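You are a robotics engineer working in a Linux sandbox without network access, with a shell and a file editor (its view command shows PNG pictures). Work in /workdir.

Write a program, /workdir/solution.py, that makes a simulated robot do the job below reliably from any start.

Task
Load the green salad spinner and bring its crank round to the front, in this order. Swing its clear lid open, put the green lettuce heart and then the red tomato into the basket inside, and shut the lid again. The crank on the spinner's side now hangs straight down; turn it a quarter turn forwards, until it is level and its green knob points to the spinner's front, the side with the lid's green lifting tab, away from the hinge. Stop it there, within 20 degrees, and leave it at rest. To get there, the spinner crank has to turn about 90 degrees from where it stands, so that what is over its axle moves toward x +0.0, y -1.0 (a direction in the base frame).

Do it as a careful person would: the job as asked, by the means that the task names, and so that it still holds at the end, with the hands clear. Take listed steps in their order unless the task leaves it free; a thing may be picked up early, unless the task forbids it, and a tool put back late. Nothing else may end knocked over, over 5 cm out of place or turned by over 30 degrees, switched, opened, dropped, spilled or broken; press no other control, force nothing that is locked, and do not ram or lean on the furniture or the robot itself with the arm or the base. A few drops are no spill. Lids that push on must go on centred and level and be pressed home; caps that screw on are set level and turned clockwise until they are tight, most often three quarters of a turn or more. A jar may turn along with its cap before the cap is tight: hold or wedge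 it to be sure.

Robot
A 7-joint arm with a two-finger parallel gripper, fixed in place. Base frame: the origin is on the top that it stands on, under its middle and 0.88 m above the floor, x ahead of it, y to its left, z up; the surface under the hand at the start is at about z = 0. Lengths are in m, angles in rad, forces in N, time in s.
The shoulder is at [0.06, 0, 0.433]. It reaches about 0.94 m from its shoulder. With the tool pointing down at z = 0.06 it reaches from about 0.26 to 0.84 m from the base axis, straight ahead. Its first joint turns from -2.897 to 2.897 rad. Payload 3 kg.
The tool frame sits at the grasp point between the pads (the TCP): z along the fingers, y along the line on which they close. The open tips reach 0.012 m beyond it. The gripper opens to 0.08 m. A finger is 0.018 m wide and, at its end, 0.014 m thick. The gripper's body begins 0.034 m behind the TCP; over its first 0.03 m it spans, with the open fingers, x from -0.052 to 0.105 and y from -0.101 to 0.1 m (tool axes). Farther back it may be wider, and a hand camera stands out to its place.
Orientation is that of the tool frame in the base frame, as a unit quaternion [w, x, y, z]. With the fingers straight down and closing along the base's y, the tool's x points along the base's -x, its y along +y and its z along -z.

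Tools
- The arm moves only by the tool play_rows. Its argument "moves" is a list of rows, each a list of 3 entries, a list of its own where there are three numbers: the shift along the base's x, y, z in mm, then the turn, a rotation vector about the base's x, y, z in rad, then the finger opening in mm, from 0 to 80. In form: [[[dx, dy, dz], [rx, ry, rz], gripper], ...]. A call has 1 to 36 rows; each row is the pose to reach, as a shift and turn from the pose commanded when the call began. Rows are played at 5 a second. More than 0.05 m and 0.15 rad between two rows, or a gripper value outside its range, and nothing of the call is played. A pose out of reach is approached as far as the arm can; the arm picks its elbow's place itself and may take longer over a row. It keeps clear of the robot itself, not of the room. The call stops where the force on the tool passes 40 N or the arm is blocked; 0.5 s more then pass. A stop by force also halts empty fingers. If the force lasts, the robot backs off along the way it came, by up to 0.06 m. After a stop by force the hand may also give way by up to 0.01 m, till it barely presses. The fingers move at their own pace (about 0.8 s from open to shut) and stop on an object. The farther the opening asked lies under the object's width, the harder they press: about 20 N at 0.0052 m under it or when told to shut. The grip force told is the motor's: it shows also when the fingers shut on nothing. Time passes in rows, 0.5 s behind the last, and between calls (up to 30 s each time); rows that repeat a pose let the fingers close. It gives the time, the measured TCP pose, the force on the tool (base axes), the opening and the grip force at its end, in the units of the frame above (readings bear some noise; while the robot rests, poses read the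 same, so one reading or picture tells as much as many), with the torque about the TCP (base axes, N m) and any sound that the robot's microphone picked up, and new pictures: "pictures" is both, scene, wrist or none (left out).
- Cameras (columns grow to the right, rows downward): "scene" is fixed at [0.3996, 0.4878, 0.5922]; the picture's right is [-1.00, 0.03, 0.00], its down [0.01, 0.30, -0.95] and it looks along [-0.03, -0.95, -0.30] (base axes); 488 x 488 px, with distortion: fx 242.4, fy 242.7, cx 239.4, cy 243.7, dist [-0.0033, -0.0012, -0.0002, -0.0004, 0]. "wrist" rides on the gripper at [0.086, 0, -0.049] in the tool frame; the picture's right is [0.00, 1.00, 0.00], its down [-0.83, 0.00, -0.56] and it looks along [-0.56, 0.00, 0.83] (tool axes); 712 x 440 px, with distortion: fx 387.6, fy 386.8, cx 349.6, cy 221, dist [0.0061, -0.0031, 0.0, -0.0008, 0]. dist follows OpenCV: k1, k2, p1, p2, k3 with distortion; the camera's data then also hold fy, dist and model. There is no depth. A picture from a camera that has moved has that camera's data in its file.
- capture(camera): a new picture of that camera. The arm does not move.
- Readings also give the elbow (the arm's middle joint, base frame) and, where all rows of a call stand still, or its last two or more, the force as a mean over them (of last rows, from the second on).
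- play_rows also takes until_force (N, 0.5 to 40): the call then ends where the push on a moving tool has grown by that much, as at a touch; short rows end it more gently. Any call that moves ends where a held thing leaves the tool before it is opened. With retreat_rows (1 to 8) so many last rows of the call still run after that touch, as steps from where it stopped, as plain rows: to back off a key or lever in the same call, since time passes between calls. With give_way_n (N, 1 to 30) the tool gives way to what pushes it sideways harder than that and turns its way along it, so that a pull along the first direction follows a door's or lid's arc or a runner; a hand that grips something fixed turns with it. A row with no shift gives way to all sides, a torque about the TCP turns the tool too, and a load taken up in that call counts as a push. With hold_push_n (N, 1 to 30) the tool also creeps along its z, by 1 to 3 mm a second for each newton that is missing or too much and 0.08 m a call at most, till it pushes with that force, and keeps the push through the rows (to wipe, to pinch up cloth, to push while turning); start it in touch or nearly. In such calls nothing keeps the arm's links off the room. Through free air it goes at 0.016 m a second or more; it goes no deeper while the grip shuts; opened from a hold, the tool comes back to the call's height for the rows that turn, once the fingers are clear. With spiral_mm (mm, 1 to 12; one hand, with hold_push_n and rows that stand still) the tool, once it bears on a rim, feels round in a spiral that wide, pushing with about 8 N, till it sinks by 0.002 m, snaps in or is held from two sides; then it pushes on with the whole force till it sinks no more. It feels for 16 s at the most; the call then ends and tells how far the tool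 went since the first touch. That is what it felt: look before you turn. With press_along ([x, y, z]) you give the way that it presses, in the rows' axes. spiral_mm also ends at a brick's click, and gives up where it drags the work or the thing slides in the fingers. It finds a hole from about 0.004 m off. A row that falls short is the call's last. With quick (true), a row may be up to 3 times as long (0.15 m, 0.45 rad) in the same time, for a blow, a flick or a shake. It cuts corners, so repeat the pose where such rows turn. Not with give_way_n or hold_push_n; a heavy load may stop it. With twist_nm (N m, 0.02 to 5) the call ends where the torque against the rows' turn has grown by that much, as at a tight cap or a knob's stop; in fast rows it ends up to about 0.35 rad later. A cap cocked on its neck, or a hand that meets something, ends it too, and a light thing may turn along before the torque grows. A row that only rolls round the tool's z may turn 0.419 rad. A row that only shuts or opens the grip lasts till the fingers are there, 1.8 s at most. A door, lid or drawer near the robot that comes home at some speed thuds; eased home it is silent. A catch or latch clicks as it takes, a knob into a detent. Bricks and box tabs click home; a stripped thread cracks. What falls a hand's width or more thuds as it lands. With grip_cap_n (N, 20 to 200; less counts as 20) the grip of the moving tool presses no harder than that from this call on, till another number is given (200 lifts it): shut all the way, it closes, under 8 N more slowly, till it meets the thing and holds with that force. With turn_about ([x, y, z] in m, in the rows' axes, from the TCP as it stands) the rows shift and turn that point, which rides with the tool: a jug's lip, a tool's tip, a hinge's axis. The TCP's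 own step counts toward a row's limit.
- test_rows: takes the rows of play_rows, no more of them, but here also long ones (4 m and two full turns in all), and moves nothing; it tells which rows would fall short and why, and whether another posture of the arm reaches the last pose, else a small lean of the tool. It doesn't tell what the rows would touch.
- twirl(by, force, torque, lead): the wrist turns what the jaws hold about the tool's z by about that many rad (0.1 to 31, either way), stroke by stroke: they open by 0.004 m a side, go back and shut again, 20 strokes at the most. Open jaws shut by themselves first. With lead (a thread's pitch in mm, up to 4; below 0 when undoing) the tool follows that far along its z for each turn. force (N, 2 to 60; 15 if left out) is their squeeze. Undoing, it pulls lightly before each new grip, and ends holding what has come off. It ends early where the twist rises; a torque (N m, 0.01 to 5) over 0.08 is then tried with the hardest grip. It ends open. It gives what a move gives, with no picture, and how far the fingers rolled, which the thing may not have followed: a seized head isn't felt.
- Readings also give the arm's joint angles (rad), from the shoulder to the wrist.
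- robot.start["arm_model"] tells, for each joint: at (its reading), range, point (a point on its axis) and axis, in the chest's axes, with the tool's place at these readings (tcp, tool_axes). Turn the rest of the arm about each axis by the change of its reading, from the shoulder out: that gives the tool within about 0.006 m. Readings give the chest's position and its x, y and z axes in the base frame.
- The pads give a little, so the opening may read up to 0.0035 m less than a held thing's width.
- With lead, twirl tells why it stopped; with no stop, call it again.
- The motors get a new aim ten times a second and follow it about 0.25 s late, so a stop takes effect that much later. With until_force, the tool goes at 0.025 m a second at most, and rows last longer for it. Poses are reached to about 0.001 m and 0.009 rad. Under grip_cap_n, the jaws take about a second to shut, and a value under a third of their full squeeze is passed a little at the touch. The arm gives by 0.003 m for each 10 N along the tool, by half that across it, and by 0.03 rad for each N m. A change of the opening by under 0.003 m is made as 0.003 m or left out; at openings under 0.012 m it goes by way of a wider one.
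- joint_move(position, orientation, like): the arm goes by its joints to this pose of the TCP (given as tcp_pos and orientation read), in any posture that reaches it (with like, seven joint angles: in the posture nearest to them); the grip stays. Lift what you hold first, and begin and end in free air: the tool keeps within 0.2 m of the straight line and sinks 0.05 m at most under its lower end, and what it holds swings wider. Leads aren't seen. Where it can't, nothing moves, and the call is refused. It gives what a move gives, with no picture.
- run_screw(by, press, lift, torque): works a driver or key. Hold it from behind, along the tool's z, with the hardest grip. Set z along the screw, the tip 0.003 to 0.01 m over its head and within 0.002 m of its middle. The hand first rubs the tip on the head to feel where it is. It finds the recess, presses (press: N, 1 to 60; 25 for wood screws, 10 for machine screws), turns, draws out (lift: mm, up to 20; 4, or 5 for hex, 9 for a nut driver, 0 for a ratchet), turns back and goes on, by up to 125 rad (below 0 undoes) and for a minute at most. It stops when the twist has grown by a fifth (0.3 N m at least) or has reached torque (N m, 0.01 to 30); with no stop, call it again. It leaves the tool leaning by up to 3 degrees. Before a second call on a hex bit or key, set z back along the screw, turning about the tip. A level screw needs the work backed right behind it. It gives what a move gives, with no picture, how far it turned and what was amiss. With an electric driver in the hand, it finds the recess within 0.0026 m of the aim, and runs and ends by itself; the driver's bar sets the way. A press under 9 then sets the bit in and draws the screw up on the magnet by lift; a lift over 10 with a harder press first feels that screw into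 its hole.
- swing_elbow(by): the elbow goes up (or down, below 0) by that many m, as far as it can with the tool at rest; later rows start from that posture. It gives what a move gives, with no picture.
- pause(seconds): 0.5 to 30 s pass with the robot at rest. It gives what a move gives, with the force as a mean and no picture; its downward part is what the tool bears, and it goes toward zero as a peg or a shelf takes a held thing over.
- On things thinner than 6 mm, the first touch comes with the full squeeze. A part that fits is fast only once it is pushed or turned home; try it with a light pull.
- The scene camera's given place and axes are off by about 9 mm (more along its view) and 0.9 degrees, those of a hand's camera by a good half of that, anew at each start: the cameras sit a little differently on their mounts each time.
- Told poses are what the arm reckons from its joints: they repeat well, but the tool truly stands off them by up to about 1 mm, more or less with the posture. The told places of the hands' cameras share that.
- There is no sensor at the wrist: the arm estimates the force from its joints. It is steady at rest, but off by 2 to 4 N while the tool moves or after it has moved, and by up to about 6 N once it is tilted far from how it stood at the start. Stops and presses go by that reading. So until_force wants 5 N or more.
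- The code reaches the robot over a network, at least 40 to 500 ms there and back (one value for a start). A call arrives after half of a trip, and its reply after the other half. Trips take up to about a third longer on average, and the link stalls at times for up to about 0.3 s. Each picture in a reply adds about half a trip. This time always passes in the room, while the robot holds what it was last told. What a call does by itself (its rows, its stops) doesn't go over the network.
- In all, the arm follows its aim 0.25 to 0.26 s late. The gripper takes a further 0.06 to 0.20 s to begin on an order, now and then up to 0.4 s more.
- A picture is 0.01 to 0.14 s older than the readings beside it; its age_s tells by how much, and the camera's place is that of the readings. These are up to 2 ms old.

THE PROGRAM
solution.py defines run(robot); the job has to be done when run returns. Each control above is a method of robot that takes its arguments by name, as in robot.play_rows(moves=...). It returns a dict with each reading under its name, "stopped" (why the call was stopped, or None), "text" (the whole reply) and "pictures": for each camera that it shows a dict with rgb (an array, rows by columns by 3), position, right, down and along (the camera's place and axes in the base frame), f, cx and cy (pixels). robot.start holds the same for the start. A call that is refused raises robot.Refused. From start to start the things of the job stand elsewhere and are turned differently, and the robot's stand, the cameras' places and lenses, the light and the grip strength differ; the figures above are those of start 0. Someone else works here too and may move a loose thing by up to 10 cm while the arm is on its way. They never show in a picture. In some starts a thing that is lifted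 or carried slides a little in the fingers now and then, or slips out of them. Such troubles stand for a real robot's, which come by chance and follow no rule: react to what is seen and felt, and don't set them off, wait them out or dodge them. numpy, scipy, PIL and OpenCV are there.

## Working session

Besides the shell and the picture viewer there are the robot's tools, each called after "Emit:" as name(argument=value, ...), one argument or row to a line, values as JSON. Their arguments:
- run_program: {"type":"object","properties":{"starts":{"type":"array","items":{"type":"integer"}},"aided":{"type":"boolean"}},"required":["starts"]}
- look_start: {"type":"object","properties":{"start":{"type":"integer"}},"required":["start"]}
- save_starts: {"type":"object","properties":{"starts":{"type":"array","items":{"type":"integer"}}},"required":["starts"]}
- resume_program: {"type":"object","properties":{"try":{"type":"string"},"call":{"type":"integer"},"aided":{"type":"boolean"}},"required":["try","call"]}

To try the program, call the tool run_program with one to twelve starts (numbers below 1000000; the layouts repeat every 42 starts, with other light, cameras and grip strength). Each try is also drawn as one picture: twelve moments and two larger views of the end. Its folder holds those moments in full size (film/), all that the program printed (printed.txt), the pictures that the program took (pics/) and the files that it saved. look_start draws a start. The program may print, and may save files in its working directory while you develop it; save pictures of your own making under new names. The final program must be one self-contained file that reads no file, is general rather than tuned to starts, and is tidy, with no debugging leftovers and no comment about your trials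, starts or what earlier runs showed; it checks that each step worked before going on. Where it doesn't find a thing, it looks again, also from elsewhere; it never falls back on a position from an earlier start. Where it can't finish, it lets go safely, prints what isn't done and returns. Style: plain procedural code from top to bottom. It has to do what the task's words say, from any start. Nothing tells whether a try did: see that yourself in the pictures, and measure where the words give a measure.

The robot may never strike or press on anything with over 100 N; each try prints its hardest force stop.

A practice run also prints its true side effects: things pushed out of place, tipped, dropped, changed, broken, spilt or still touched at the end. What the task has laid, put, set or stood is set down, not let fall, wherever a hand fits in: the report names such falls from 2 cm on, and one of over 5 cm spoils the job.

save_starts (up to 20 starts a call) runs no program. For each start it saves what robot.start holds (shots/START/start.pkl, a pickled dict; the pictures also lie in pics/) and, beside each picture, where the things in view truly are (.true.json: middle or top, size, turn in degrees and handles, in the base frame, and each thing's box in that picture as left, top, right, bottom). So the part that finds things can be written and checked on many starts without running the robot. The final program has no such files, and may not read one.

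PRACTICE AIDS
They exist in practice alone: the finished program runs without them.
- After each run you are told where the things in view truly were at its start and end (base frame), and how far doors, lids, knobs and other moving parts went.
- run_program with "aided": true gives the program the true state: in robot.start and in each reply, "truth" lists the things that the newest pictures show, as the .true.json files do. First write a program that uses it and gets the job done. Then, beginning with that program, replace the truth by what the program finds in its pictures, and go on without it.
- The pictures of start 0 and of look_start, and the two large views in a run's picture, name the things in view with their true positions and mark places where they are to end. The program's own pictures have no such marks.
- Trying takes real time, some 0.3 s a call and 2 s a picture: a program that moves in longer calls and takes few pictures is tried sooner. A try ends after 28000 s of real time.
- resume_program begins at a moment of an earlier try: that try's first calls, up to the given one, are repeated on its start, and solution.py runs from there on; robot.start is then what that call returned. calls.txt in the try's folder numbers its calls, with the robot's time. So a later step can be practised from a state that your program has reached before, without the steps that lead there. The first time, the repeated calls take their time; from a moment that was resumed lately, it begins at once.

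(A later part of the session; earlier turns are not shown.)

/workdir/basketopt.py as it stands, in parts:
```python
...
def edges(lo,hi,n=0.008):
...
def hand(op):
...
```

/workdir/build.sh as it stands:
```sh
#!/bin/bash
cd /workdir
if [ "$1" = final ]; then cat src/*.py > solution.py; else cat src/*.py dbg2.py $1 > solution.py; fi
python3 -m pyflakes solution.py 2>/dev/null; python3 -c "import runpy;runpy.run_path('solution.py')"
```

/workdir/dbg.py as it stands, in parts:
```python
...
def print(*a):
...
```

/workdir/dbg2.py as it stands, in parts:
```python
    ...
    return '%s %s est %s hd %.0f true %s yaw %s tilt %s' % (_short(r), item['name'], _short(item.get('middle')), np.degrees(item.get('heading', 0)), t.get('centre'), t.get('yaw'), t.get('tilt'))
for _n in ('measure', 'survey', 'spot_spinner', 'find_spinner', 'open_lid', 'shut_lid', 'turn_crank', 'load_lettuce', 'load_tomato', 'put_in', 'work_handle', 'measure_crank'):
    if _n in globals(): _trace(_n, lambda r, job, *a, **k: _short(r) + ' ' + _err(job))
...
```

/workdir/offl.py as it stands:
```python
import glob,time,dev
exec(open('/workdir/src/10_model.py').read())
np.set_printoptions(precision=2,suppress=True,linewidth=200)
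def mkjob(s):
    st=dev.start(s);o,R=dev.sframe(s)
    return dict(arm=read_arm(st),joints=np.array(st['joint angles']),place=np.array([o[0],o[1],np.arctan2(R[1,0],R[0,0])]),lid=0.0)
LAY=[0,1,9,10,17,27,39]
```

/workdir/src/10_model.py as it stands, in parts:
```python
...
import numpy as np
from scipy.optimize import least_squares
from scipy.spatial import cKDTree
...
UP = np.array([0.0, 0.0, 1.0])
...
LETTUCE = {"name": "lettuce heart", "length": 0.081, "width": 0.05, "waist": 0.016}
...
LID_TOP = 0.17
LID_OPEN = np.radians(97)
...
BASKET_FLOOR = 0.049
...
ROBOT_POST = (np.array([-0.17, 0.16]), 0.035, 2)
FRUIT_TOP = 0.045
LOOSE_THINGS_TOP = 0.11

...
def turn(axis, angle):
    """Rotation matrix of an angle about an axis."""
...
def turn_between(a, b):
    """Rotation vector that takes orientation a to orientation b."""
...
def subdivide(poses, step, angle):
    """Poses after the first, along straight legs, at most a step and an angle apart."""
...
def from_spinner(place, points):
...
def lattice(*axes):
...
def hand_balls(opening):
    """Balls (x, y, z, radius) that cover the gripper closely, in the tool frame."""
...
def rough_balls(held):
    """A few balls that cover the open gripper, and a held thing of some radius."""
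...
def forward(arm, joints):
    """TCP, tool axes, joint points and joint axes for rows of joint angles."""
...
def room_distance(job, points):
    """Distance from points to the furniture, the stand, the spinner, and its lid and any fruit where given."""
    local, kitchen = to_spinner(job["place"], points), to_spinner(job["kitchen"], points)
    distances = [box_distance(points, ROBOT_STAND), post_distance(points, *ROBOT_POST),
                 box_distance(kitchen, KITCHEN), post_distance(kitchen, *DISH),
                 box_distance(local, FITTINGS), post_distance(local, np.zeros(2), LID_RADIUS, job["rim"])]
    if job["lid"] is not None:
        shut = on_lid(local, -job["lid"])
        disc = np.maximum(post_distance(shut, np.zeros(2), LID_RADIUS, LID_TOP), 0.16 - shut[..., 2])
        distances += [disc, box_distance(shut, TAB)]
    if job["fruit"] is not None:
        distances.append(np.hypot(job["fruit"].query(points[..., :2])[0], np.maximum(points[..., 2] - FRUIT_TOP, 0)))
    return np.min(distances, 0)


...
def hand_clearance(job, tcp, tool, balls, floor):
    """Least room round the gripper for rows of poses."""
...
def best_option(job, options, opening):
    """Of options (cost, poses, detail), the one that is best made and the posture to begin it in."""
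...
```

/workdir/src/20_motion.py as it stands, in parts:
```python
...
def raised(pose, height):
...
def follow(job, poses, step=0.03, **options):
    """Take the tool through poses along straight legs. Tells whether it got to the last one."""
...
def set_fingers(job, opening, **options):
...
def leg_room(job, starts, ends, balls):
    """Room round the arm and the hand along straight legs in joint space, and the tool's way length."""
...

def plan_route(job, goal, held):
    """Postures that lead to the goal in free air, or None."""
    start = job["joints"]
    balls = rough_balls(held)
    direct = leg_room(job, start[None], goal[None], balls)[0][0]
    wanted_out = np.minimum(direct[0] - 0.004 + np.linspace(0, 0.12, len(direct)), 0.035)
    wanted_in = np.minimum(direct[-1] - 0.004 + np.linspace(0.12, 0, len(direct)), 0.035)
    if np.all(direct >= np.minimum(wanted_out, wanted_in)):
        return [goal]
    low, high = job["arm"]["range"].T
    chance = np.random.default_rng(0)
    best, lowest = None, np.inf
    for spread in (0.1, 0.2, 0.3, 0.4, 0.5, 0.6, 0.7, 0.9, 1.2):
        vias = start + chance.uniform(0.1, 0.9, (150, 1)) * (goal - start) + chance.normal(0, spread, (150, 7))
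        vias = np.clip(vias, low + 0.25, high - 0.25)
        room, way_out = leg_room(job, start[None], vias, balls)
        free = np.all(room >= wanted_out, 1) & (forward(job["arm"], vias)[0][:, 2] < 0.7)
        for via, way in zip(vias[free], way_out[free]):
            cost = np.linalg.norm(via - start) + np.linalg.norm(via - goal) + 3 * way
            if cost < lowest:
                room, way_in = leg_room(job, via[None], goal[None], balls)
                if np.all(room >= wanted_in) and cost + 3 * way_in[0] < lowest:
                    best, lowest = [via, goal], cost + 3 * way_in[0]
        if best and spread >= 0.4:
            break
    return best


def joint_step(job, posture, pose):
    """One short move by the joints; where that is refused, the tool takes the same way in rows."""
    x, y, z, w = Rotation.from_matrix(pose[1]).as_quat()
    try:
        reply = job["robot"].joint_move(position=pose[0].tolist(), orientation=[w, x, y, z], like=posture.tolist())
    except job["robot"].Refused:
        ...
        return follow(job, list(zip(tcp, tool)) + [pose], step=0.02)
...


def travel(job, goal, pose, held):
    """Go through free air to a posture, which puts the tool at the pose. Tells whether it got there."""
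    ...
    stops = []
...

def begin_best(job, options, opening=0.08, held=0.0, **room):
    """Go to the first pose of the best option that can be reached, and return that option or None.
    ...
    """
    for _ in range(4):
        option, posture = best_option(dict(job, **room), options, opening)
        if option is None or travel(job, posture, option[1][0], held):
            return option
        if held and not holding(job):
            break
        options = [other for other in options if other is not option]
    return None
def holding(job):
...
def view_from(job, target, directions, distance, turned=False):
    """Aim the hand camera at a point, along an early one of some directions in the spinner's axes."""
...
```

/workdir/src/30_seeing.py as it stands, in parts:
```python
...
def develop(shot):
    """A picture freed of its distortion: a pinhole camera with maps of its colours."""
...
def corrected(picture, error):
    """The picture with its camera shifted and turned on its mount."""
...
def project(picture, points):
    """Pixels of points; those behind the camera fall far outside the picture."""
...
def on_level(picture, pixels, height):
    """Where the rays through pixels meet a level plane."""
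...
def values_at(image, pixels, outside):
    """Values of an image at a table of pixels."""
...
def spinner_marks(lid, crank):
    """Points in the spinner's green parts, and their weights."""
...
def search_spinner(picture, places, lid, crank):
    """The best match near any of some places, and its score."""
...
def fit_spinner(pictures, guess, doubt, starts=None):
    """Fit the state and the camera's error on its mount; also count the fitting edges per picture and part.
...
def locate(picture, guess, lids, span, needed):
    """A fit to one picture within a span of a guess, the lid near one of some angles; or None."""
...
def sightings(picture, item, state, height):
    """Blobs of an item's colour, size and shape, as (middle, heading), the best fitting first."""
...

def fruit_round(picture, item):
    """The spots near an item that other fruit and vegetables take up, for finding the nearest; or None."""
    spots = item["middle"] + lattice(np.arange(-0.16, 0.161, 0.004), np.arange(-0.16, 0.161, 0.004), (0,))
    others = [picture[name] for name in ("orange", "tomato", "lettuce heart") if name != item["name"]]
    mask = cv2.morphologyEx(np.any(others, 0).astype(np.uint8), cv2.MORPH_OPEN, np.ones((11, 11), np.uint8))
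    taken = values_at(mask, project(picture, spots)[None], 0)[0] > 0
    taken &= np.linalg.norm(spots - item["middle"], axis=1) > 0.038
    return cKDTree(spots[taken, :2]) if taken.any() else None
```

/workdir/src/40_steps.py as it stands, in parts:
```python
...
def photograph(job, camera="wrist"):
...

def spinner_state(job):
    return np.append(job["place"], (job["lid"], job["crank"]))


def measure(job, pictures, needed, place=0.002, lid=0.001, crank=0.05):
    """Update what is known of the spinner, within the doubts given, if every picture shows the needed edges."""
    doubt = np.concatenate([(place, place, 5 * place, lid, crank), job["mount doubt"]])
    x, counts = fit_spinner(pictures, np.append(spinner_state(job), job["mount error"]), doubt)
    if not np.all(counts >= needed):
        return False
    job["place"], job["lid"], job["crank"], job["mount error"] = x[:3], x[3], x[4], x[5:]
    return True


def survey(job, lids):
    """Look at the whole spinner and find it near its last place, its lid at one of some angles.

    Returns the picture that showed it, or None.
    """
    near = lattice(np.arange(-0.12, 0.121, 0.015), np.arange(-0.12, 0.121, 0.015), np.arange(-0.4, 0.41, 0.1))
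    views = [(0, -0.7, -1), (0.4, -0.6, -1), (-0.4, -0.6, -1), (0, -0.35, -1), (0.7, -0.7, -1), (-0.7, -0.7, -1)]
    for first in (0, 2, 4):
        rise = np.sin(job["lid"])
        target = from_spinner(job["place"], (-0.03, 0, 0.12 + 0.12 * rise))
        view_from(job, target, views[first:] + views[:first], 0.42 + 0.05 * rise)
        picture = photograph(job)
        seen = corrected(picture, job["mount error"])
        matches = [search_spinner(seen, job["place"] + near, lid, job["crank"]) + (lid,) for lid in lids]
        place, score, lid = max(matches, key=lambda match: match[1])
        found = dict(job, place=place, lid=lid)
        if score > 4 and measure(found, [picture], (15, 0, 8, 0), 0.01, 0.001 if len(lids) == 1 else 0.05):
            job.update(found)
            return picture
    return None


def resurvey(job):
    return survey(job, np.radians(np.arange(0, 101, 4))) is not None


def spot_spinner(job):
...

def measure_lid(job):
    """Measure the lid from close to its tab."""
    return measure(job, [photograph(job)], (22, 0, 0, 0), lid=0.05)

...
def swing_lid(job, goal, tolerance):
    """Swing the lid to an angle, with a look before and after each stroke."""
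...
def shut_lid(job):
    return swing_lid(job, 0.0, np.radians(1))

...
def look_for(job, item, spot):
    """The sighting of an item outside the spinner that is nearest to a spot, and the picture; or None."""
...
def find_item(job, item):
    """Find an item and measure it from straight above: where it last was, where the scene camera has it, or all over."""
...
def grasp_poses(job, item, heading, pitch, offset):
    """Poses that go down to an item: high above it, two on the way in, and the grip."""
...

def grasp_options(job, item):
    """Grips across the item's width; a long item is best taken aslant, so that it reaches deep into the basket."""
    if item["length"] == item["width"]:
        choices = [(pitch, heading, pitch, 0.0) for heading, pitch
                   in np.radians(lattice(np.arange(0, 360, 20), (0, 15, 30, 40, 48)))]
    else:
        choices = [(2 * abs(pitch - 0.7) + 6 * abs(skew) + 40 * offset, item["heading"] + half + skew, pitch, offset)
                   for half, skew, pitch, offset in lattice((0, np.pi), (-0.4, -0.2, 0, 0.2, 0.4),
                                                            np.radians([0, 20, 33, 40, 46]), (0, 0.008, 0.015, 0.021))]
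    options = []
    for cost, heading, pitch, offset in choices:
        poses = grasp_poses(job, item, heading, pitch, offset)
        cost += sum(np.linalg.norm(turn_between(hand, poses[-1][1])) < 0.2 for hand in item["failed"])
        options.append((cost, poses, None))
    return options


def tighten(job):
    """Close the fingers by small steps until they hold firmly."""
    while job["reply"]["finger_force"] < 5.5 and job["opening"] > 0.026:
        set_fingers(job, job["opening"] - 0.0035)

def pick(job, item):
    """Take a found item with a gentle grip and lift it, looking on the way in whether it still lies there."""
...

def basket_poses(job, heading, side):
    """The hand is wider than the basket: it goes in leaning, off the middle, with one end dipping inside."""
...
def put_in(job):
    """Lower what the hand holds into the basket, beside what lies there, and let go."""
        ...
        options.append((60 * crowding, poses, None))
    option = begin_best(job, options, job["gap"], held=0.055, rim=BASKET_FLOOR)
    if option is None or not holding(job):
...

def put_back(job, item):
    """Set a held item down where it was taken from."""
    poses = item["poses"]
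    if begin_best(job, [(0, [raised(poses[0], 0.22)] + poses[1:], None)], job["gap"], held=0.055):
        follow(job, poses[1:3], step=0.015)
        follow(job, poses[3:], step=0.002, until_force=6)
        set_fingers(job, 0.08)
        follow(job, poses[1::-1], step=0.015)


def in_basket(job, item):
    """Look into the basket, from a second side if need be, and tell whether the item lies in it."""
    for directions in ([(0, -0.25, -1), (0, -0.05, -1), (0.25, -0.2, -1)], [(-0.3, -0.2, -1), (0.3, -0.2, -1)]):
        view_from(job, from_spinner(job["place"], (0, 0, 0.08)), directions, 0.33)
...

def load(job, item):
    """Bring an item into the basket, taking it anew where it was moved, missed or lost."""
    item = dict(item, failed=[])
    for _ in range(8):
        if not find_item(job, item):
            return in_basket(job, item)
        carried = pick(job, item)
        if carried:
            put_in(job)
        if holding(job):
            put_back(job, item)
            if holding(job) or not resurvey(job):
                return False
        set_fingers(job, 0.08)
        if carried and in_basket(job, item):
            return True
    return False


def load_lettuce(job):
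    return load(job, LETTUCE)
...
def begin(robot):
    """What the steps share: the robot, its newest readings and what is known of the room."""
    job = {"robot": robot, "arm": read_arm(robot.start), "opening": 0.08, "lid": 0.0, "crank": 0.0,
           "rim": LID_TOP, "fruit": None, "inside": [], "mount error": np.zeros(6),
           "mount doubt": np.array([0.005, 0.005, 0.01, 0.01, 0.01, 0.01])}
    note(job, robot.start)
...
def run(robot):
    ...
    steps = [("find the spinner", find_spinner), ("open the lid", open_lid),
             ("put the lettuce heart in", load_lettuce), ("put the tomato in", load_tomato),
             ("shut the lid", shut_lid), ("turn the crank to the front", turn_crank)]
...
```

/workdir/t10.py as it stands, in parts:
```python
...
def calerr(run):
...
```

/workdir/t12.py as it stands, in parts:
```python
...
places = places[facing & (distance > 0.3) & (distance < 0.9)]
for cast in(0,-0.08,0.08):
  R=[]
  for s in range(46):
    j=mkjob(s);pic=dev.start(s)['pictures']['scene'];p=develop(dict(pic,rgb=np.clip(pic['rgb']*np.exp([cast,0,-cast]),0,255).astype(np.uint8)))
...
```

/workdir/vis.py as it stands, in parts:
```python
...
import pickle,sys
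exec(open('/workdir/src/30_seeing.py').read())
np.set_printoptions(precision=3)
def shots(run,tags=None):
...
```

View /workdir/my/a.png

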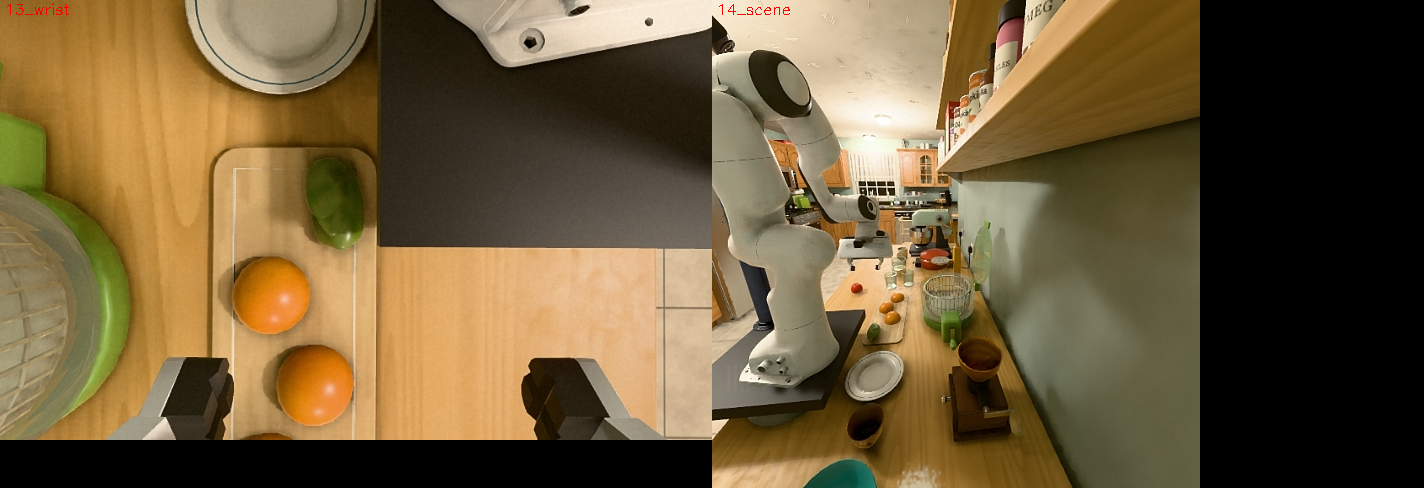

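```bash
cd /workdir && cat > t15.py <<'EOF'
from vis import *
from t10 import calerr
exec(open('/workdir/src/20_motion.py').read());exec(open('/workdir/src/40_steps.py').read())
d=[d for d in shots('020_start17') if d['name'][:2]=='13'][0];p=corrected(d['p'],calerr('020_start17'))
job=mkjob(17);job.update(kitchen=job['place'],rim=LID_TOP,lid=LID_OPEN,fruit=None)
item=dict(LETTUCE,failed=[]);item['middle'],item['heading']=sightings(p,item,d['state'],0.024)[0];fr=fruit_round(p,item)
print(item['middle'],np.degrees(item['heading']))
m=cv2.morphologyEx(p['lettuce heart'].astype(np.uint8),cv2.MORPH_OPEN,np.ones((3,3),np.uint8))
c=min(cv2.findContours(m,cv2.RETR_EXTERNAL,cv2.CHAIN_APPROX_NONE)[0],key=lambda c:np.linalg.norm(c[:,0].mean(0)-[335,200]))[:,0]
w=on_level(p,c.astype(float),0.024)
for y in np.arange(0.14,0.228,0.008):
    k=abs(w[:,1]-y)<0.0012
    if k.any():print('y %.3f x %.3f..%.3f w %.0f'%(y,w[k,0].min(),w[k,0].max(),1000*np.ptp(w[k,0])))
print('fruit nearest',fr.data[np.argsort(np.linalg.norm(fr.data-item['middle'][:2],axis=1))[:3]])
balls=hand_balls(0.08)
for skew in(-0.4,-0.2,0,0.2,0.4):
  for pitch in(33,40,46,52,58):
    row=[]
    for off in(0.008,0.015,0.021,0.027):
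        P=grasp_poses(job,item,item['heading']+skew,np.radians(pitch),off);way=P[:1]+subdivide(P,0.015,0.1);T=list(map(np.array,zip(*way)))
        row.append('%4.0f %4.0f z%2.0f'%(1000*hand_clearance(job,*T,balls,-1).min(),1000*hand_clearance(dict(job,fruit=fr),*T,balls,-1).min(),1000*P[-1][0][2]))
    print(skew,pitch,' | '.join(row))
EOF
python3 t15.py
```

```text
[0.18  0.181 0.024] -77.48770213794614
y 0.148 x 0.169..0.199 w 31
y 0.156 x 0.164..0.204 w 39
y 0.164 x 0.161..0.204 w 44
y 0.172 x 0.159..0.204 w 45
y 0.180 x 0.157..0.203 w 46
y 0.188 x 0.158..0.201 w 43
y 0.196 x 0.156..0.198 w 42
y 0.204 x 0.157..0.195 w 37
y 0.212 x 0.160..0.194 w 34
y 0.220 x 0.168..0.180 w 11
fruit nearest [[0.212 0.237]
 [0.22  0.233]
 [0.208 0.241]]
-0.4 33   -7   -7 z25 |   -6   -6 z25 |   -1   -4 z25 |    5   -3 z25
-0.4 40   -5   -5 z25 |   -2   -5 z25 |    4   -5 z25 |   10   -4 z25
-0.4 46   -2   -6 z25 |    3   -4 z25 |    8   -6 z25 |   14   -6 z25
-0.4 52    2   -5 z25 |    7   -5 z25 |   13   -7 z25 |   18   -7 z25
-0.4 58    3   -5 z31 |    9   -5 z31 |   15   -7 z31 |   20   -7 z31
-0.2 33  -16  -16 z25 |   -9   -9 z25 |   -7   -7 z25 |   -4   -4 z25
-0.2 40  -10  -10 z25 |   -5   -5 z25 |   -4   -4 z25 |    1   -4 z25
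-0.2 46   -5   -5 z25 |   -3   -5 z25 |    1   -7 z25 |    6   -6 z25
-0.2 52   -0   -5 z25 |    1   -8 z25 |    5   -9 z25 |   10   -9 z25
-0.2 58   -3   -6 z31 |    2   -7 z31 |    7   -7 z31 |   13   -8 z31
0 33  -23  -23 z25 |  -23  -23 z25 |  -20  -20 z25 |  -17  -17 z25
0 40  -21  -21 z25 |  -19  -19 z25 |  -15  -15 z25 |  -11  -11 z25
0 46  -16  -16 z25 |  -14  -14 z25 |  -12  -12 z25 |   -6  -11 z25
0 52  -11  -11 z25 |   -9   -9 z25 |   -7  -10 z25 |   -1  -11 z25
0 58  -11  -11 z31 |   -9   -9 z31 |   -3  -10 z31 |   -3  -10 z31
0.2 33  -25  -25 z25 |  -23  -23 z25 |  -23  -23 z25 |  -23  -23 z25
0.2 40  -25  -25 z25 |  -25  -25 z25 |  -25  -25 z25 |  -24  -24 z25
0.2 46  -25  -25 z25 |  -24  -24 z25 |  -21  -21 z25 |  -19  -19 z25
0.2 52  -22  -22 z25 |  -19  -19 z25 |  -16  -16 z25 |  -14  -14 z25
0.2 58  -19  -19 z31 |  -16  -16 z31 |  -15  -15 z31 |  -13  -13 z31
0.4 33  -30  -30 z25 |  -30  -30 z25 |  -30  -30 z25 |  -26  -26 z25
0.4 40  -27  -27 z25 |  -27  -27 z25 |  -25  -25 z25 |  -25  -25 z25
0.4 46  -25  -25 z25 |  -25  -25 z25 |  -25  -25 z25 |  -25  -25 z25
0.4 52  -31  -31 z25 |  -31  -31 z25 |  -30  -30 z25 |  -25  -25 z25
0.4 58  -31  -31 z31 |  -30  -30 z31 |  -25  -25 z31 |  -23  -23 z31
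```

```bash
cd /workdir && for r in runs/019_start0 runs/020_start{1,9,10,27,39}; do echo "$r: lid $(grep -m1 'gap 0.0[56]' $r/log.txt | grep -o 'gap.*rows') | $(grep -B3 'pick True' $r/log.txt | grep -o 'gap [0-9.]* [0-9.]*' | tr '\n' ' ')"; grep -B4 ">> put_in" $r/log.txt | grep play | awk '{print $5,$6,$7,$8}' | sed -n '2p;6p' | tr '\n' ' '; echo; grep -h STOP $r/log.txt | cut -c1-50,90-220; grep "in_basket" $r/log.txt | sed 's/.*true//' | tr '\n' ' '; echo; done; grep -h -o "dlike [0-9.]*" runs/020*/log.txt | sort | tail -4; grep -h REFUSED runs/020*/log.txt | cut -c1-200 | head
```

```text
runs/019_start0: lid gap 0.0601 20.6 rows | gap 0.0442 10.4 gap 0.0442 10.5 gap 0.0442 10.5 gap 0.0538 7.5 gap 0.0538 8.1 gap 0.0538 7.9 
p [0.2948, -0.5131, 0.0953] p [0.2624, -0.4494, 0.0959] 
#133 play_ t 254.1 p [0.2773, -0.3438, 0.1669] q [.26] F [0.6, -0.8, 1.6] gap 0.0601 20.4 rows 32 STOP stopped in row 32: the force on the tool changed by as much as was asked; the 
 [0.284, -0.532, 0.065] yaw 20.0 tilt 8 cpu 0.1  [0.277, -0.418, 0.074] yaw 92.0 tilt 12 cpu 0.1 
runs/020_start1: lid gap 0.0598 21.4 rows | gap 0.0445 10.9 gap 0.0445 10.9 gap 0.0445 10.9 gap 0.0541 10.9 gap 0.0541 11.2 gap 0.0544 8.8 
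p [0.2474, -0.5119, 0.0956] p [0.2055, -0.4556, 0.0951] 
#134 play_ t 258.7 p [0.2332, -0.3438, 0.1677] q [0.26] F [0.0, -0.7, -1.2] gap 0.0598 21.3 rows 32 STOP stopped in row 32: the force on the tool changed by as much as was asked; th
 [0.243, -0.526, 0.065] yaw 32.0 tilt 8 cpu 0.1  [0.198, -0.447, 0.073] yaw 40.0 tilt 6 cpu 0.1 
runs/020_start9: lid gap 0.0599 41.9 rows | gap 0.0442 12.6 gap 0.0442 12.3 gap 0.0442 12.3 gap 0.0538 9.5 gap 0.0538 10.4 gap 0.0538 10.2 
p [0.343, -0.5115, 0.0952] p [0.3105, -0.4477, 0.0964] 
#126 play_ t 245.3 p [0.3281, -0.3439, 0.1669] q [-0.33] F [1.9, 1.5, 1.6] gap 0.0599 42.2 rows 32 STOP stopped in row 32: the force on the tool changed by as much as was asked; the
 [0.333, -0.527, 0.065] yaw 30.0 tilt 8 cpu 0.2  [0.302, -0.438, 0.073] yaw -84.0 tilt 6 cpu 0.1 
runs/020_start10: lid gap 0.0598 39.5 rows | gap 0.0427 10.7 gap 0.0427 10.1 gap 0.0427 9.7 gap 0.0536 12.7 gap 0.0536 12.5 gap 0.0536 13.7 
p [0.481, -0.1579, 0.0954] p [0.493, -0.0886, 0.0958] 
#142 play_ t 286.4 p [0.3426, -0.1234, 0.1659] q [3] F [-1.2, 0.9, 1.5] gap 0.0598 39.9 rows 32 STOP stopped in row 32: the force on the tool changed by as much as was asked; the co
 [0.499, -0.17, 0.065] yaw 4.0 tilt 8 cpu 0.2  [0.508, -0.078, 0.073] yaw 37.0 tilt 6 cpu 0.2 
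runs/020_start27: lid gap 0.06 22.6 rows | gap 0.0449 10.5 gap 0.0449 10.7 gap 0.0449 10.7 gap 0.0564 13.7 gap 0.0566 13.7 gap 0.0566 13.3 
p [0.5758, -0.1439, 0.0962] p [0.5044, -0.1458, 0.0962] 
#135 play_ t 297.4 p [0.4433, -0.0474, 0.1672] q [.33] F [0.3, -0.6, -0.8] gap 0.06 22.7 rows 32 STOP stopped in row 32: the force on the tool changed by as much as was asked; the c
 [0.588, -0.159, 0.065] yaw 88.0 tilt 8 cpu 0.1  [0.488, -0.119, 0.073] yaw 47.0 tilt 6 cpu 0.1 
runs/020_start39: lid gap 0.0601 36.9 rows | gap 0.0452 13.4 gap 0.0452 13.5 gap 0.0449 13.5 gap 0.0541 10.4 gap 0.0541 10.3 gap 0.0541 10.4 
p [0.5453, -0.1782, 0.0958] p [0.4733, -0.1813, 0.0959] 
 [0.559, -0.191, 0.065] yaw 84.0 tilt 8 cpu 0.1  [0.461, -0.178, 0.073] yaw -91.0 tilt 6 cpu 0.1 
dlike 0.36
dlike 0.39
dlike 0.51
dlike 0.86
#5 joint_move REFUSED it found no way there; nothing moved
#224 joint_move REFUSED it found no way there; nothing moved
#270 joint_move REFUSED it found no way there; nothing moved
```

Emit:
save_starts(
  starts=[100,101,102,103,104,105,106,107,108,109,110,111,122,123,164,165,206,207,143,185],
)

```text
shots/100: start.pkl, pics/000_scene.true.json, pics/000_wrist.true.json
shots/101: start.pkl, pics/000_scene.true.json, pics/000_wrist.true.json
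shots/102: start.pkl, pics/000_scene.true.json, pics/000_wrist.true.json
shots/103: start.pkl, pics/000_scene.true.json, pics/000_wrist.true.json
shots/104: start.pkl, pics/000_scene.true.json, pics/000_wrist.true.json
shots/105: start.pkl, pics/000_scene.true.json, pics/000_wrist.true.json
shots/106: start.pkl, pics/000_scene.true.json, pics/000_wrist.true.json
shots/107: start.pkl, pics/000_scene.true.json, pics/000_wrist.true.json
shots/108: start.pkl, pics/000_scene.true.json, pics/000_wrist.true.json
shots/109: start.pkl, pics/000_scene.true.json, pics/000_wrist.true.json
shots/110: start.pkl, pics/000_scene.true.json, pics/000_wrist.true.json
shots/111: start.pkl, pics/000_scene.true.json, pics/000_wrist.true.json
shots/122: start.pkl, pics/000_scene.true.json, pics/000_wrist.true.json
shots/123: start.pkl, pics/000_scene.true.json, pics/000_wrist.true.json
shots/164: start.pkl, pics/000_scene.true.json, pics/000_wrist.true.json
shots/165: start.pkl, pics/000_scene.true.json, pics/000_wrist.true.json
shots/206: start.pkl, pics/000_scene.true.json, pics/000_wrist.true.json
shots/207: start.pkl, pics/000_scene.true.json, pics/000_wrist.true.json
shots/143: start.pkl, pics/000_scene.true.json, pics/000_wrist.true.json
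shots/185: start.pkl, pics/000_scene.true.json, pics/000_wrist.true.json
```

```bash
cd /workdir && grep -B1 -E "dlike (0\.[2-9]|[1-9])" runs/020*/log.txt | grep -v plan_route | sed 's/runs.020_//; s/.log.txt//; s/ F .* dlike/ dlike/' | cut -c1-150; grep -B4 -A3 "#5 joint_move REFUSED" runs/020*/log.txt | sed 's/runs.020_//; s/.log.txt//; s/ F .* dlike/ dlike/' | cut -c1-150
```

```text
start10-#67 joint t 126.3 p [0.3593, -0.2979, 0.309] q [-0.82, -0.04, 0.17, 2.44, -0.42, 1.05, 0.29] dlike 0.18  
start10:#68 joint t 128.0 p [0.481, -0.1569, 0.2596] q [-0.62, 0.02, 0.32, 2.56, -0.65, 0.62, 0.41] dlike 0.39  
--
start10-#133 joint t 265.1 p [0.2533, -0.4755, 0.5597] q [-0.0, -1.13, -1.21, 2.52, -1.04, 0.32, -1.04] dlike 0.01  
start10:#134 joint t 267.6 p [0.1217, -0.5416, 0.5567] q [-0.14, -1.11, -1.27, 2.34, 0.24, 0.54, -1.18] dlike 0.51  
--
start17-#17 joint t 30.1 p [0.3791, 0.2473, 0.2645] q [0.88, -0.13, -0.19, 2.74, -0.7, 0.52, -0.52] dlike 0.05  
start17:#18 joint t 32.1 p [0.3252, 0.2792, 0.207] q [0.87, 0.03, -0.12, 2.75, -1.48, 0.29, -0.97] dlike 0.34  
--
start27-#26 joint t 53.2 p [0.3449, 0.0751, 0.2128] q [-1.28, -0.46, 1.52, 2.73, -2.33, -0.29, 0.32] dlike 0.12  
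start27:#27 joint t 55.0 p [0.2118, 0.2033, 0.2129] q [-1.11, -0.05, 1.68, 2.8, -2.4, -0.33, 0.6] dlike 0.21  
--
start27:#76 joint t 159.5 p [0.5404, 0.1926, 0.3299] q [0.52, -0.03, -0.15, 2.47, 0.29, 0.47, -0.34] dlike 0.23  
--
start27:#145 joint t 315.6 p [0.3328, -0.1993, 0.1971] q [-0.47, 0.0, -0.11, 2.79, -0.45, 0.58, -0.23] dlike 0.30  
--
start27:#164 joint t 358.8 p [0.3302, -0.189, 0.193] q [-0.43, 0.0, -0.13, 2.8, -0.46, 0.57, -0.2] dlike 0.32  
--
start39:#26 joint t 50.1 p [0.5716, 0.0569, 0.6259] q [-0.86, -0.85, 0.86, 2.43, -1.57, 0.3, -0.62] dlike 0.86  
--
start39-#99 joint t 194.9 p [0.5682, -0.1803, 0.3704] q [-0.04, -0.04, -0.14, 2.5, -1.97, 0.84, -0.44] dlike 0.09  
start39:#100 joint t 196.6 p [0.5889, -0.2578, 0.4284] q [-0.14, -0.04, -0.23, 2.44, -2.57, 0.82, -0.39] dlike 0.20  
--
start9:#137 joint t 265.0 p [0.1272, -0.4467, 0.245] q [-1.18, 0.03, -0.21, 2.66, 0.53, 0.29, -1.17] dlike 0.24  
--
start9:#150 joint t 292.1 p [0.1394, -0.3907, 0.2364] q [-1.13, -0.04, -0.18, 2.71, -0.82, 0.55, 0.46] dlike 0.20  
--
start9-#152 joint t 296.1 p [0.166, -0.4077, 0.2386] q [-1.1, -0.01, -0.22, 2.69, -0.12, 0.42, -0.56] dlike 0.16  
start9:#153 joint t 298.3 p [0.1545, -0.4387, 0.2478] q [-1.11, 0.02, -0.22, 2.67, 0.57, 0.28, -1.57] dlike 0.36  
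start1-#3 play_ t 2.7 p [-0.1277, -0.3022, 0.555] q [-2.02, -0.65, -0.08, 2.36, -0.05, 1.43, -2.08] F [1.5, -1.1, 1.5] gap 0.0799 0.1 rows 5  
start1->> best_option cost 0.22 q [-1.044, -0.511, 0.319, 2.662, -0.433, 1.2, 0.087] cpu 0.1
start1->> plan_route 2 cpu 1.4
start1-#4 joint t 6.0 p [-0.2177, -0.0577, 0.4678] q [-2.26, -0.42, -0.09, 2.57, -0.78, 1.93, -1.47] dlike 0.06  
start1:#5 joint_move REFUSED it found no way there; nothing moved
start1-#6 play_ t 9.4 p [-0.2444, 0.056, 0.5431] q [-2.45, -0.18, -0.15, 2.79, -1.51, 2.42, -0.89] F [2.7, 3.6, 4.6] gap 0.0799 0.0 rows 14  
start1-#7 joint t 11.6 p [-0.2148, -0.1197, 0.4661] q [-2.04, -0.29, 0.07, 2.74, -1.15, 2.01, -0.56] dlike 0.05  
start1-#8 joint t 13.2 p [-0.036, -0.2795, 0.4061] q [-1.57, -0.4, 0.22, 2.71, -0.79, 1.6, -0.24] dlike 0.01  
```

```bash
cd /workdir && cp -r src src_ctx4 && python3 - <<'EOF'
def sub(path, old, new):
    s=open(path).read(); assert s.count(old)==1,(path,old,s.count(old)); open(path,'w').write(s.replace(old,new))
def between(path, a, b, new):
    s=open(path).read(); i=s.index(a); j=s.index(b,i) if b else len(s); open(path,'w').write(s[:i]+new+s[j:])
M,V,S,T='src/10_model.py','src/20_motion.py','src/30_seeing.py','src/40_steps.py'
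sub(M,'FRUIT_TOP = 0.045\n','FRUIT_RADIUS = 0.035\nHELD_RADIUS = 0.055\n')
sub(M,'''distances.append(np.hypot(job["fruit"].query(points[..., :2])[0], np.maximum(points[..., 2] - FRUIT_TOP, 0)))''','''distances.append(job["fruit"].query(points, distance_upper_bound=0.1)[0])''')
between(V,'def plan_route','def joint_step','''def plan_route(job, goal):
    """Postures that lead to the goal in free air, or None."""
    start = job["joints"]
    balls = rough_balls(HELD_RADIUS * holding(job))
    direct = leg_room(job, start[None], goal[None], balls)[0][0]
    wanted_out = np.minimum(direct[0] - 0.004 + np.linspace(0, 0.12, len(direct)), 0.035)
    wanted_in = np.minimum(direct[-1] - 0.004 + np.linspace(0.12, 0, len(direct)), 0.035)
    if np.all(direct >= np.minimum(wanted_out, wanted_in)):
        return [goal]
    low, high = job["arm"]["range"].T
    chance = np.random.default_rng(0)
    best, lowest = None, np.inf
    for spread in np.linspace(0.1, 1.2, 12):
        vias = start + chance.uniform(0.1, 0.9, (150, 1)) * (goal - start)
        if best and spread > 0.45:      # shorten the best way so far
            vias, spread = vias + chance.uniform(0.4, 1, (150, 1)) * (best[0] - vias), 0.12
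        vias = np.clip(vias + chance.normal(0, spread, (150, 7)), low + 0.25, high - 0.25)
        room, way_out = leg_room(job, start[None], vias, balls)
        free = np.all(room >= wanted_out, 1) & (forward(job["arm"], vias)[0][:, 2] < 0.62)
        for via, way in zip(vias[free], way_out[free]):
            cost = np.linalg.norm(via - start) + np.linalg.norm(via - goal) + 3 * way
            if cost < lowest:
                room, way_in = leg_room(job, via[None], goal[None], balls)
                if np.all(room >= wanted_in) and cost + 3 * way_in[0] < lowest:
                    best, lowest = [via, goal], cost + 3 * way_in[0]
    return best


''')
sub(V,'def travel(job, goal, pose, held):','def travel(job, goal, pose):')
sub(V,'plan_route(job, goal, held)','plan_route(job, goal)')
sub(V,'def begin_best(job, options, opening=0.08, held=0.0, **room):','def begin_best(job, options, opening=0.08, **room):')
sub(V,'''    for _ in range(4):
        option, posture = best_option(dict(job, **room), options, opening)
        if option is None or travel(job, posture, option[1][0], held):
            return option
        if held and not holding(job):
            break
''','''    held = holding(job)
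    for _ in range(4):
        option, posture = best_option(dict(job, **room), options, opening)
        if option is None or travel(job, posture, option[1][0]):
            return option
        if held and not holding(job):
            break
''')
between(S,'def fruit_round',None,'''def fruit_round(picture, item):
    """Points on other fruit and vegetables near an item, taken as domes, for finding the nearest; or None."""
    offsets = np.arange(-0.16, 0.161, 0.003)
    spots = item["middle"] + lattice(offsets, offsets, (0,))
    others = [picture[name] for name in ("orange", "tomato", "lettuce heart") if name != item["name"]]
    mask = cv2.morphologyEx(np.any(others, 0).astype(np.uint8), cv2.MORPH_OPEN, np.ones((11, 11), np.uint8))
    taken = values_at(mask, project(picture, spots)[None], 0)[0] > 0
    taken &= np.linalg.norm(spots - item["middle"], axis=1) > 0.038
    filled = binary_fill_holes(taken.reshape(len(offsets), -1))
    inward = np.minimum(0.003 * distance_transform_edt(filled).ravel(), FRUIT_RADIUS)
    spots[:, 2] = 0.008 + np.sqrt(inward * (2 * FRUIT_RADIUS - inward))
    return cKDTree(spots[inward > 0]) if taken.any() else None
''')
sub(M,'from scipy.optimize','from scipy.ndimage import binary_fill_holes, distance_transform_edt\nfrom scipy.optimize')
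between(T,'def spinner_state','def measure_lid','''def spinner_state(job):
    return np.concatenate([job["place"], (job["lid"], job["crank"]), job["mount error"]])


def adopt(job, state):
    job["place"], job["lid"], job["crank"], job["mount error"] = state[:3], state[3], state[4], state[5:]


def measure(job, pictures, needed, place=0.002, lid=0.001, crank=0.05, mount=0.0, starts=None):
    """Update what is known of the spinner, within the doubts given, if every picture shows the needed edges."""
    doubt = np.array([place, place, 5 * place, lid, crank, mount, mount] + [2 * mount] * 4)
    state, counts = fit_spinner(pictures, spinner_state(job), doubt, starts)
    if np.all(counts >= needed):
        adopt(job, state)
    return np.all(counts >= needed)


def survey(job, lids):
    """Look at the whole spinner and find it near its last place, its lid at one of some angles.

    Returns the picture that showed it, or None.
    """
    views = [(0, -0.7, -1), (0.4, -0.6, -1), (-0.4, -0.6, -1), (0, -0.35, -1), (0.7, -0.7, -1), (-0.7, -0.7, -1)]
    for first in (0, 2, 4):
        rise = np.sin(job["lid"])
        target = from_spinner(job["place"], (-0.03, 0, 0.12 + 0.12 * rise))
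        view_from(job, target, views[first:] + views[:first], 0.42 + 0.05 * rise, turned=first > 0)
        picture = photograph(job)
        state = locate(picture, spinner_state(job), lids, 0.12, (20, 0, 8, 0))
        if state is not None:
            adopt(job, state)
            return picture
    return None


def resurvey(job):
    return survey(job, np.radians(np.arange(0, 101, 4))) is not None


def spot_spinner(job, camera):
    """Take the best match anywhere in a camera's view as the spinner's rough place."""
    places = lattice(np.arange(-0.9, 0.9, 0.025), np.arange(-0.9, 0.9, 0.025), np.radians(np.arange(0, 360, 15)))
    distance = np.linalg.norm(places[:, :2], axis=1)
    facing = places[:, 0] * np.sin(places[:, 2]) > places[:, 1] * np.cos(places[:, 2])
    places = places[facing & (distance > 0.3) & (distance < 0.9)]
    job["place"], score = search_spinner(photograph(job, camera), places, 0, 0)
    return score > 4


def measure_shut_spinner(job):
    """Measure the shut spinner in three views, which also tell how the hand camera sits on its mount."""
    pictures = [survey(job, [0.0])]
    if pictures[0] is None:
        return False
    starts = [spinner_state(job)]
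    job["kitchen"], job["lid"] = job["place"], 0.0
    view_from(job, from_spinner(job["place"], (-0.02, 0.02, 0.12)), [(0.25, -0.1, -1), (0, -0.1, -1)], 0.35, turned=True)
    pictures.append(photograph(job))
    starts.append(locate(pictures[1], starts[0], [0.0], 0.05, (15, 0, 0, 0)))
    if starts[1] is None or not measure(job, pictures, (15, 0, 0, 0), place=0.02, mount=0.005, starts=starts):
        return False
    view_from(job, from_spinner(job["place"], (0, 0.12, LID_TOP)), [(0, -0.15, -1), (0, 0.3, -1)], 0.18, turned=True)
    return measure(job, pictures + [photograph(job)], (15, 0, 0, 0), place=0.02, mount=0.005)


def find_spinner(job):
    """Spot the spinner with one camera or the other, then measure it from near by."""
    for camera, spin in (("scene", 0), ("wrist", 0), ("scene", 0), ("wrist", 0.8), ("wrist", -1.6)):
        follow(job, [(job["aim"][0], turn(UP, spin) @ job["aim"][1])])
        job["lid"], job["crank"], job["mount error"] = 0.0, 0.0, np.zeros(6)
        if not spot_spinner(job, camera):
            continue
        front = turn(UP, job["place"][2])[:, 1]
        job["kitchen"] = job["place"] + 0.07 * front      # a margin while the place is rough
        if job["aim"][0][2] > 0.55:                       # draw back from the shelves
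            follow(job, [(job["aim"][0] + 0.08 * front, job["aim"][1])], step=0.02)
        if measure_shut_spinner(job):
            job["kitchen"] = job["place"]
            return True
    return False


''')
sub(T,'(22, 0, 0, 0), lid=0.05','(20, 0, 0, 0), lid=0.05')
sub(T,'swing_lid(job, 0.0, np.radians(1))','swing_lid(job, 0.0, np.radians(1.5))')
between(T,'def grasp_options','def tighten','''def grasp_options(job, item):
    """Grips across the item's width; a long item is best taken aslant, so that it reaches deep into the basket."""
    if item["length"] == item["width"]:
        choices = [(pitch, heading, pitch, 0.0) for heading, pitch
                   in np.radians(lattice(np.arange(0, 360, 20), (0, 15, 30, 40, 48)))]
    else:
        choices = [(2 * abs(pitch - 0.7) + 6 * abs(skew) + 40 * offset, item["heading"] + half + skew, pitch, offset)
                   for half, skew, pitch, offset in lattice((0, np.pi), (-0.4, -0.3, -0.15, 0, 0.15, 0.3, 0.4),
                                                            np.radians([0, 20, 33, 40, 46, 52]),
                                                            (0, 0.008, 0.015, 0.021))]
    options = []
    for cost, heading, pitch, offset in choices:
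        poses = grasp_poses(job, item, heading, pitch, offset)
        cost += sum(np.linalg.norm(turn_between(hand, poses[-1][1])) < 0.2 for hand in item["failed"])
        width = item["width"] * np.sqrt(1 - (2 * max(offset - 0.007, 0) / item["length"]) ** 2)
        options.append((cost, poses, width))
    return options


''')
between(T,'def pick','def basket_poses','''def grip_item(job, poses, width):
    """Go down to an item, grip it gently, since shutting fully would crush it, and draw it back."""
    follow(job, poses[2:], step=0.003, until_force=8)
    if np.linalg.norm(job["pose"][0] - poses[-1][0]) < 0.005:
        set_fingers(job, width - 0.0085)
        tighten(job)
    if not holding(job):
        set_fingers(job, 0.08)
    follow(job, poses[1:2], step=0.012)


def pick(job, item):
    """Take a found item and lift it, looking on the way in whether it still lies there."""
    option = begin_best(job, grasp_options(job, item), fruit=item["fruit"])
    if option is None:
        return False
    _, poses, width = option
    for stage, pose in enumerate(poses[:3]):
        found = (stage == 0 or follow(job, [pose], step=0.015)) and look_for(job, item, item["middle"])
        if not found or np.linalg.norm(found[0][:2] - item["middle"][:2]) > 0.012:
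            break
    else:
        shift = (found[0] - item["middle"]) * (1, 1, 0)
        item["poses"] = poses = [(position + shift, hand) for position, hand in poses]
        grip_item(job, poses, width)
        if not holding(job):
            item["failed"].append(poses[-1][1])
    follow(job, poses[1:2] * (stage > 0) + [raised(poses[0], 0.22)], step=0.02)
    return holding(job)


''')
sub(T,'job["gap"], held=0.055, rim=BASKET_FLOOR)','job["gap"], rim=BASKET_FLOOR)')
between(T,'def put_back','def in_basket','''def put_back(job, item):
    """Set a held item down where it was taken from, or else on what lies under the hand."""
    poses = item["poses"]
    if begin_best(job, [(0, [raised(poses[0], 0.22)] + poses[1:], None)], job["gap"]):
        follow(job, poses[1:3], step=0.015)
    else:
        poses = [job["aim"]] * 3 + [raised(job["aim"], poses[3][0][2])]
    follow(job, poses[3:], step=0.003, until_force=6)
    set_fingers(job, 0.08)
    follow(job, poses[1::-1], step=0.015)


''')
between(T,'def load(','def load_lettuce','''def load(job, item):
    """Bring an item into the basket, taking it anew where it was moved, missed or lost."""
    item = dict(item, failed=[])
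    for _ in range(8):
        if not find_item(job, item):
            return in_basket(job, item)
        carried = pick(job, item)
        for attempt in range(3):
            if holding(job) and (attempt == 0 or resurvey(job)):
                put_in(job)
        if holding(job):
            put_back(job, item)
        set_fingers(job, 0.08)
        if carried and in_basket(job, item):
            return True
    return False


''')
sub(T,'''"opening": 0.08, "lid": 0.0, "crank": 0.0,
           "rim": LID_TOP, "fruit": None, "inside": [], "mount error": np.zeros(6),
           "mount doubt": np.array([0.005, 0.005, 0.01, 0.01, 0.01, 0.01])}''','''"opening": 0.08,
           "rim": LID_TOP, "fruit": None, "inside": []}''')
EOF
sed -i "s/'measure', 'survey', 'spot_spinner',/'measure', 'survey', 'spot_spinner', 'measure_shut_spinner',/" dbg2.py
./build.sh && cat >> t15.py <<'EOF'
t=time.time();o,q=best_option(dict(job,fruit=fr),grasp_options(job,item),0.08);print(time.time()-t,o and (o[0],o[1][-1][0],o[2]),q)
EOF
python3 t15.py | tail -27 | sed -n '2,11p;27p'; sed -i 's/for s in range(46)/for s in [100,101,102,103,104,105,106,107,108,109,110,111,122,123,164,165,206,207,143,185]/; s/for cast in(0,-0.08,0.08)/for cast in(0,)/' t12.py; python3 t12.py | head -1
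```

```text
y 0.148 x 0.169..0.199 w 31
y 0.156 x 0.164..0.204 w 39
y 0.164 x 0.161..0.204 w 44
y 0.172 x 0.159..0.204 w 45
y 0.180 x 0.157..0.203 w 46
y 0.188 x 0.158..0.201 w 43
y 0.196 x 0.156..0.198 w 42
y 0.204 x 0.157..0.195 w 37
y 0.212 x 0.160..0.194 w 34
y 0.220 x 0.168..0.180 w 11
0 lowest margins [[104.0, 6.8, 6.1, 175.0, 122.3], [107.0, 11.0, 7.8, 9.0, 1.1], [122.0, 12.2, 8.9, 17.5, 2.3], [101.0, 10.1, 6.6, 7.9, 0.0]] max false 10.3 min true [ 6.8  9.  10.1] max err [175. 122.]Traceback (most recent call last):
  File "/workdir/t15.py", line 14, in <module>
    print('fruit nearest',fr.data[np.argsort(np.linalg.norm(fr.data-item['middle'][:2],axis=1))[:3]])
                                                            ~~~~~~~^~~~~~~~~~~~~~~~~~~
ValueError: operands could not be broadcast together with shapes (419,3) (2,) 
Exception ignored on flushing sys.stdout:
BrokenPipeError: [Errno 32] Broken pipe
```

```bash
cd /workdir; sed -i "/fruit nearest/d" t15.py && python3 t15.py | sed -n '12,21p;37p'; cat > t16.py <<'EOF'
from vis import *
ims=[]
for s in(104,20):
    j=mkjob(s);st=dev.start(s);p=develop(st['pictures']['scene']);c=np.int32(project(p,from_spinner(j['place'],(0,0,0.1))))
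    g=np.uint8(np.clip((p['green']+0.03)/0.22,0,1)*255);a=np.hstack([p['rgb'][:,:,::-1],cv2.cvtColor(g,cv2.COLOR_GRAY2BGR)])
    for m in np.int32(project(p,from_spinner(j['place'],spinner_marks(0,0)[0]))).tolist():cv2.circle(a,(m[0]+488,m[1]),1,(0,0,255),-1)
    w=cv2.resize(st['pictures']['wrist']['rgb'][:,:,::-1],None,fx=0.6,fy=0.6);ims.append(np.hstack([a[130:130+264],w]))
cv2.imwrite('my/a.png',np.vstack(ims))
EOF
python3 t16.py
```

```text
-0.4 33   -7   -7 z25 |   -6   -6 z25 |   -1   -1 z25 |    5    5 z25
-0.4 40   -5   -5 z25 |   -2   -2 z25 |    4   -1 z25 |   10    2 z25
-0.4 46   -2   -4 z25 |    3   -3 z25 |    8   -3 z25 |   14   -1 z25
-0.4 52    2   -4 z25 |    7   -3 z25 |   13   -5 z25 |   18   -5 z25
-0.4 58    3   -3 z31 |    9   -4 z31 |   15   -5 z31 |   20   -5 z31
-0.2 33  -16  -16 z25 |   -9   -9 z25 |   -7   -7 z25 |   -4   -4 z25
-0.2 40  -10  -10 z25 |   -5   -5 z25 |   -4   -4 z25 |    1    1 z25
-0.2 46   -5   -5 z25 |   -3   -3 z25 |    1    1 z25 |    6    2 z25
-0.2 52   -0   -0 z25 |    1    1 z25 |    5   -2 z25 |   10   -2 z25
-0.2 58   -3   -3 z31 |    2    2 z31 |    7   -1 z31 |   13   -1 z31
0.8626372814178467 None None
```

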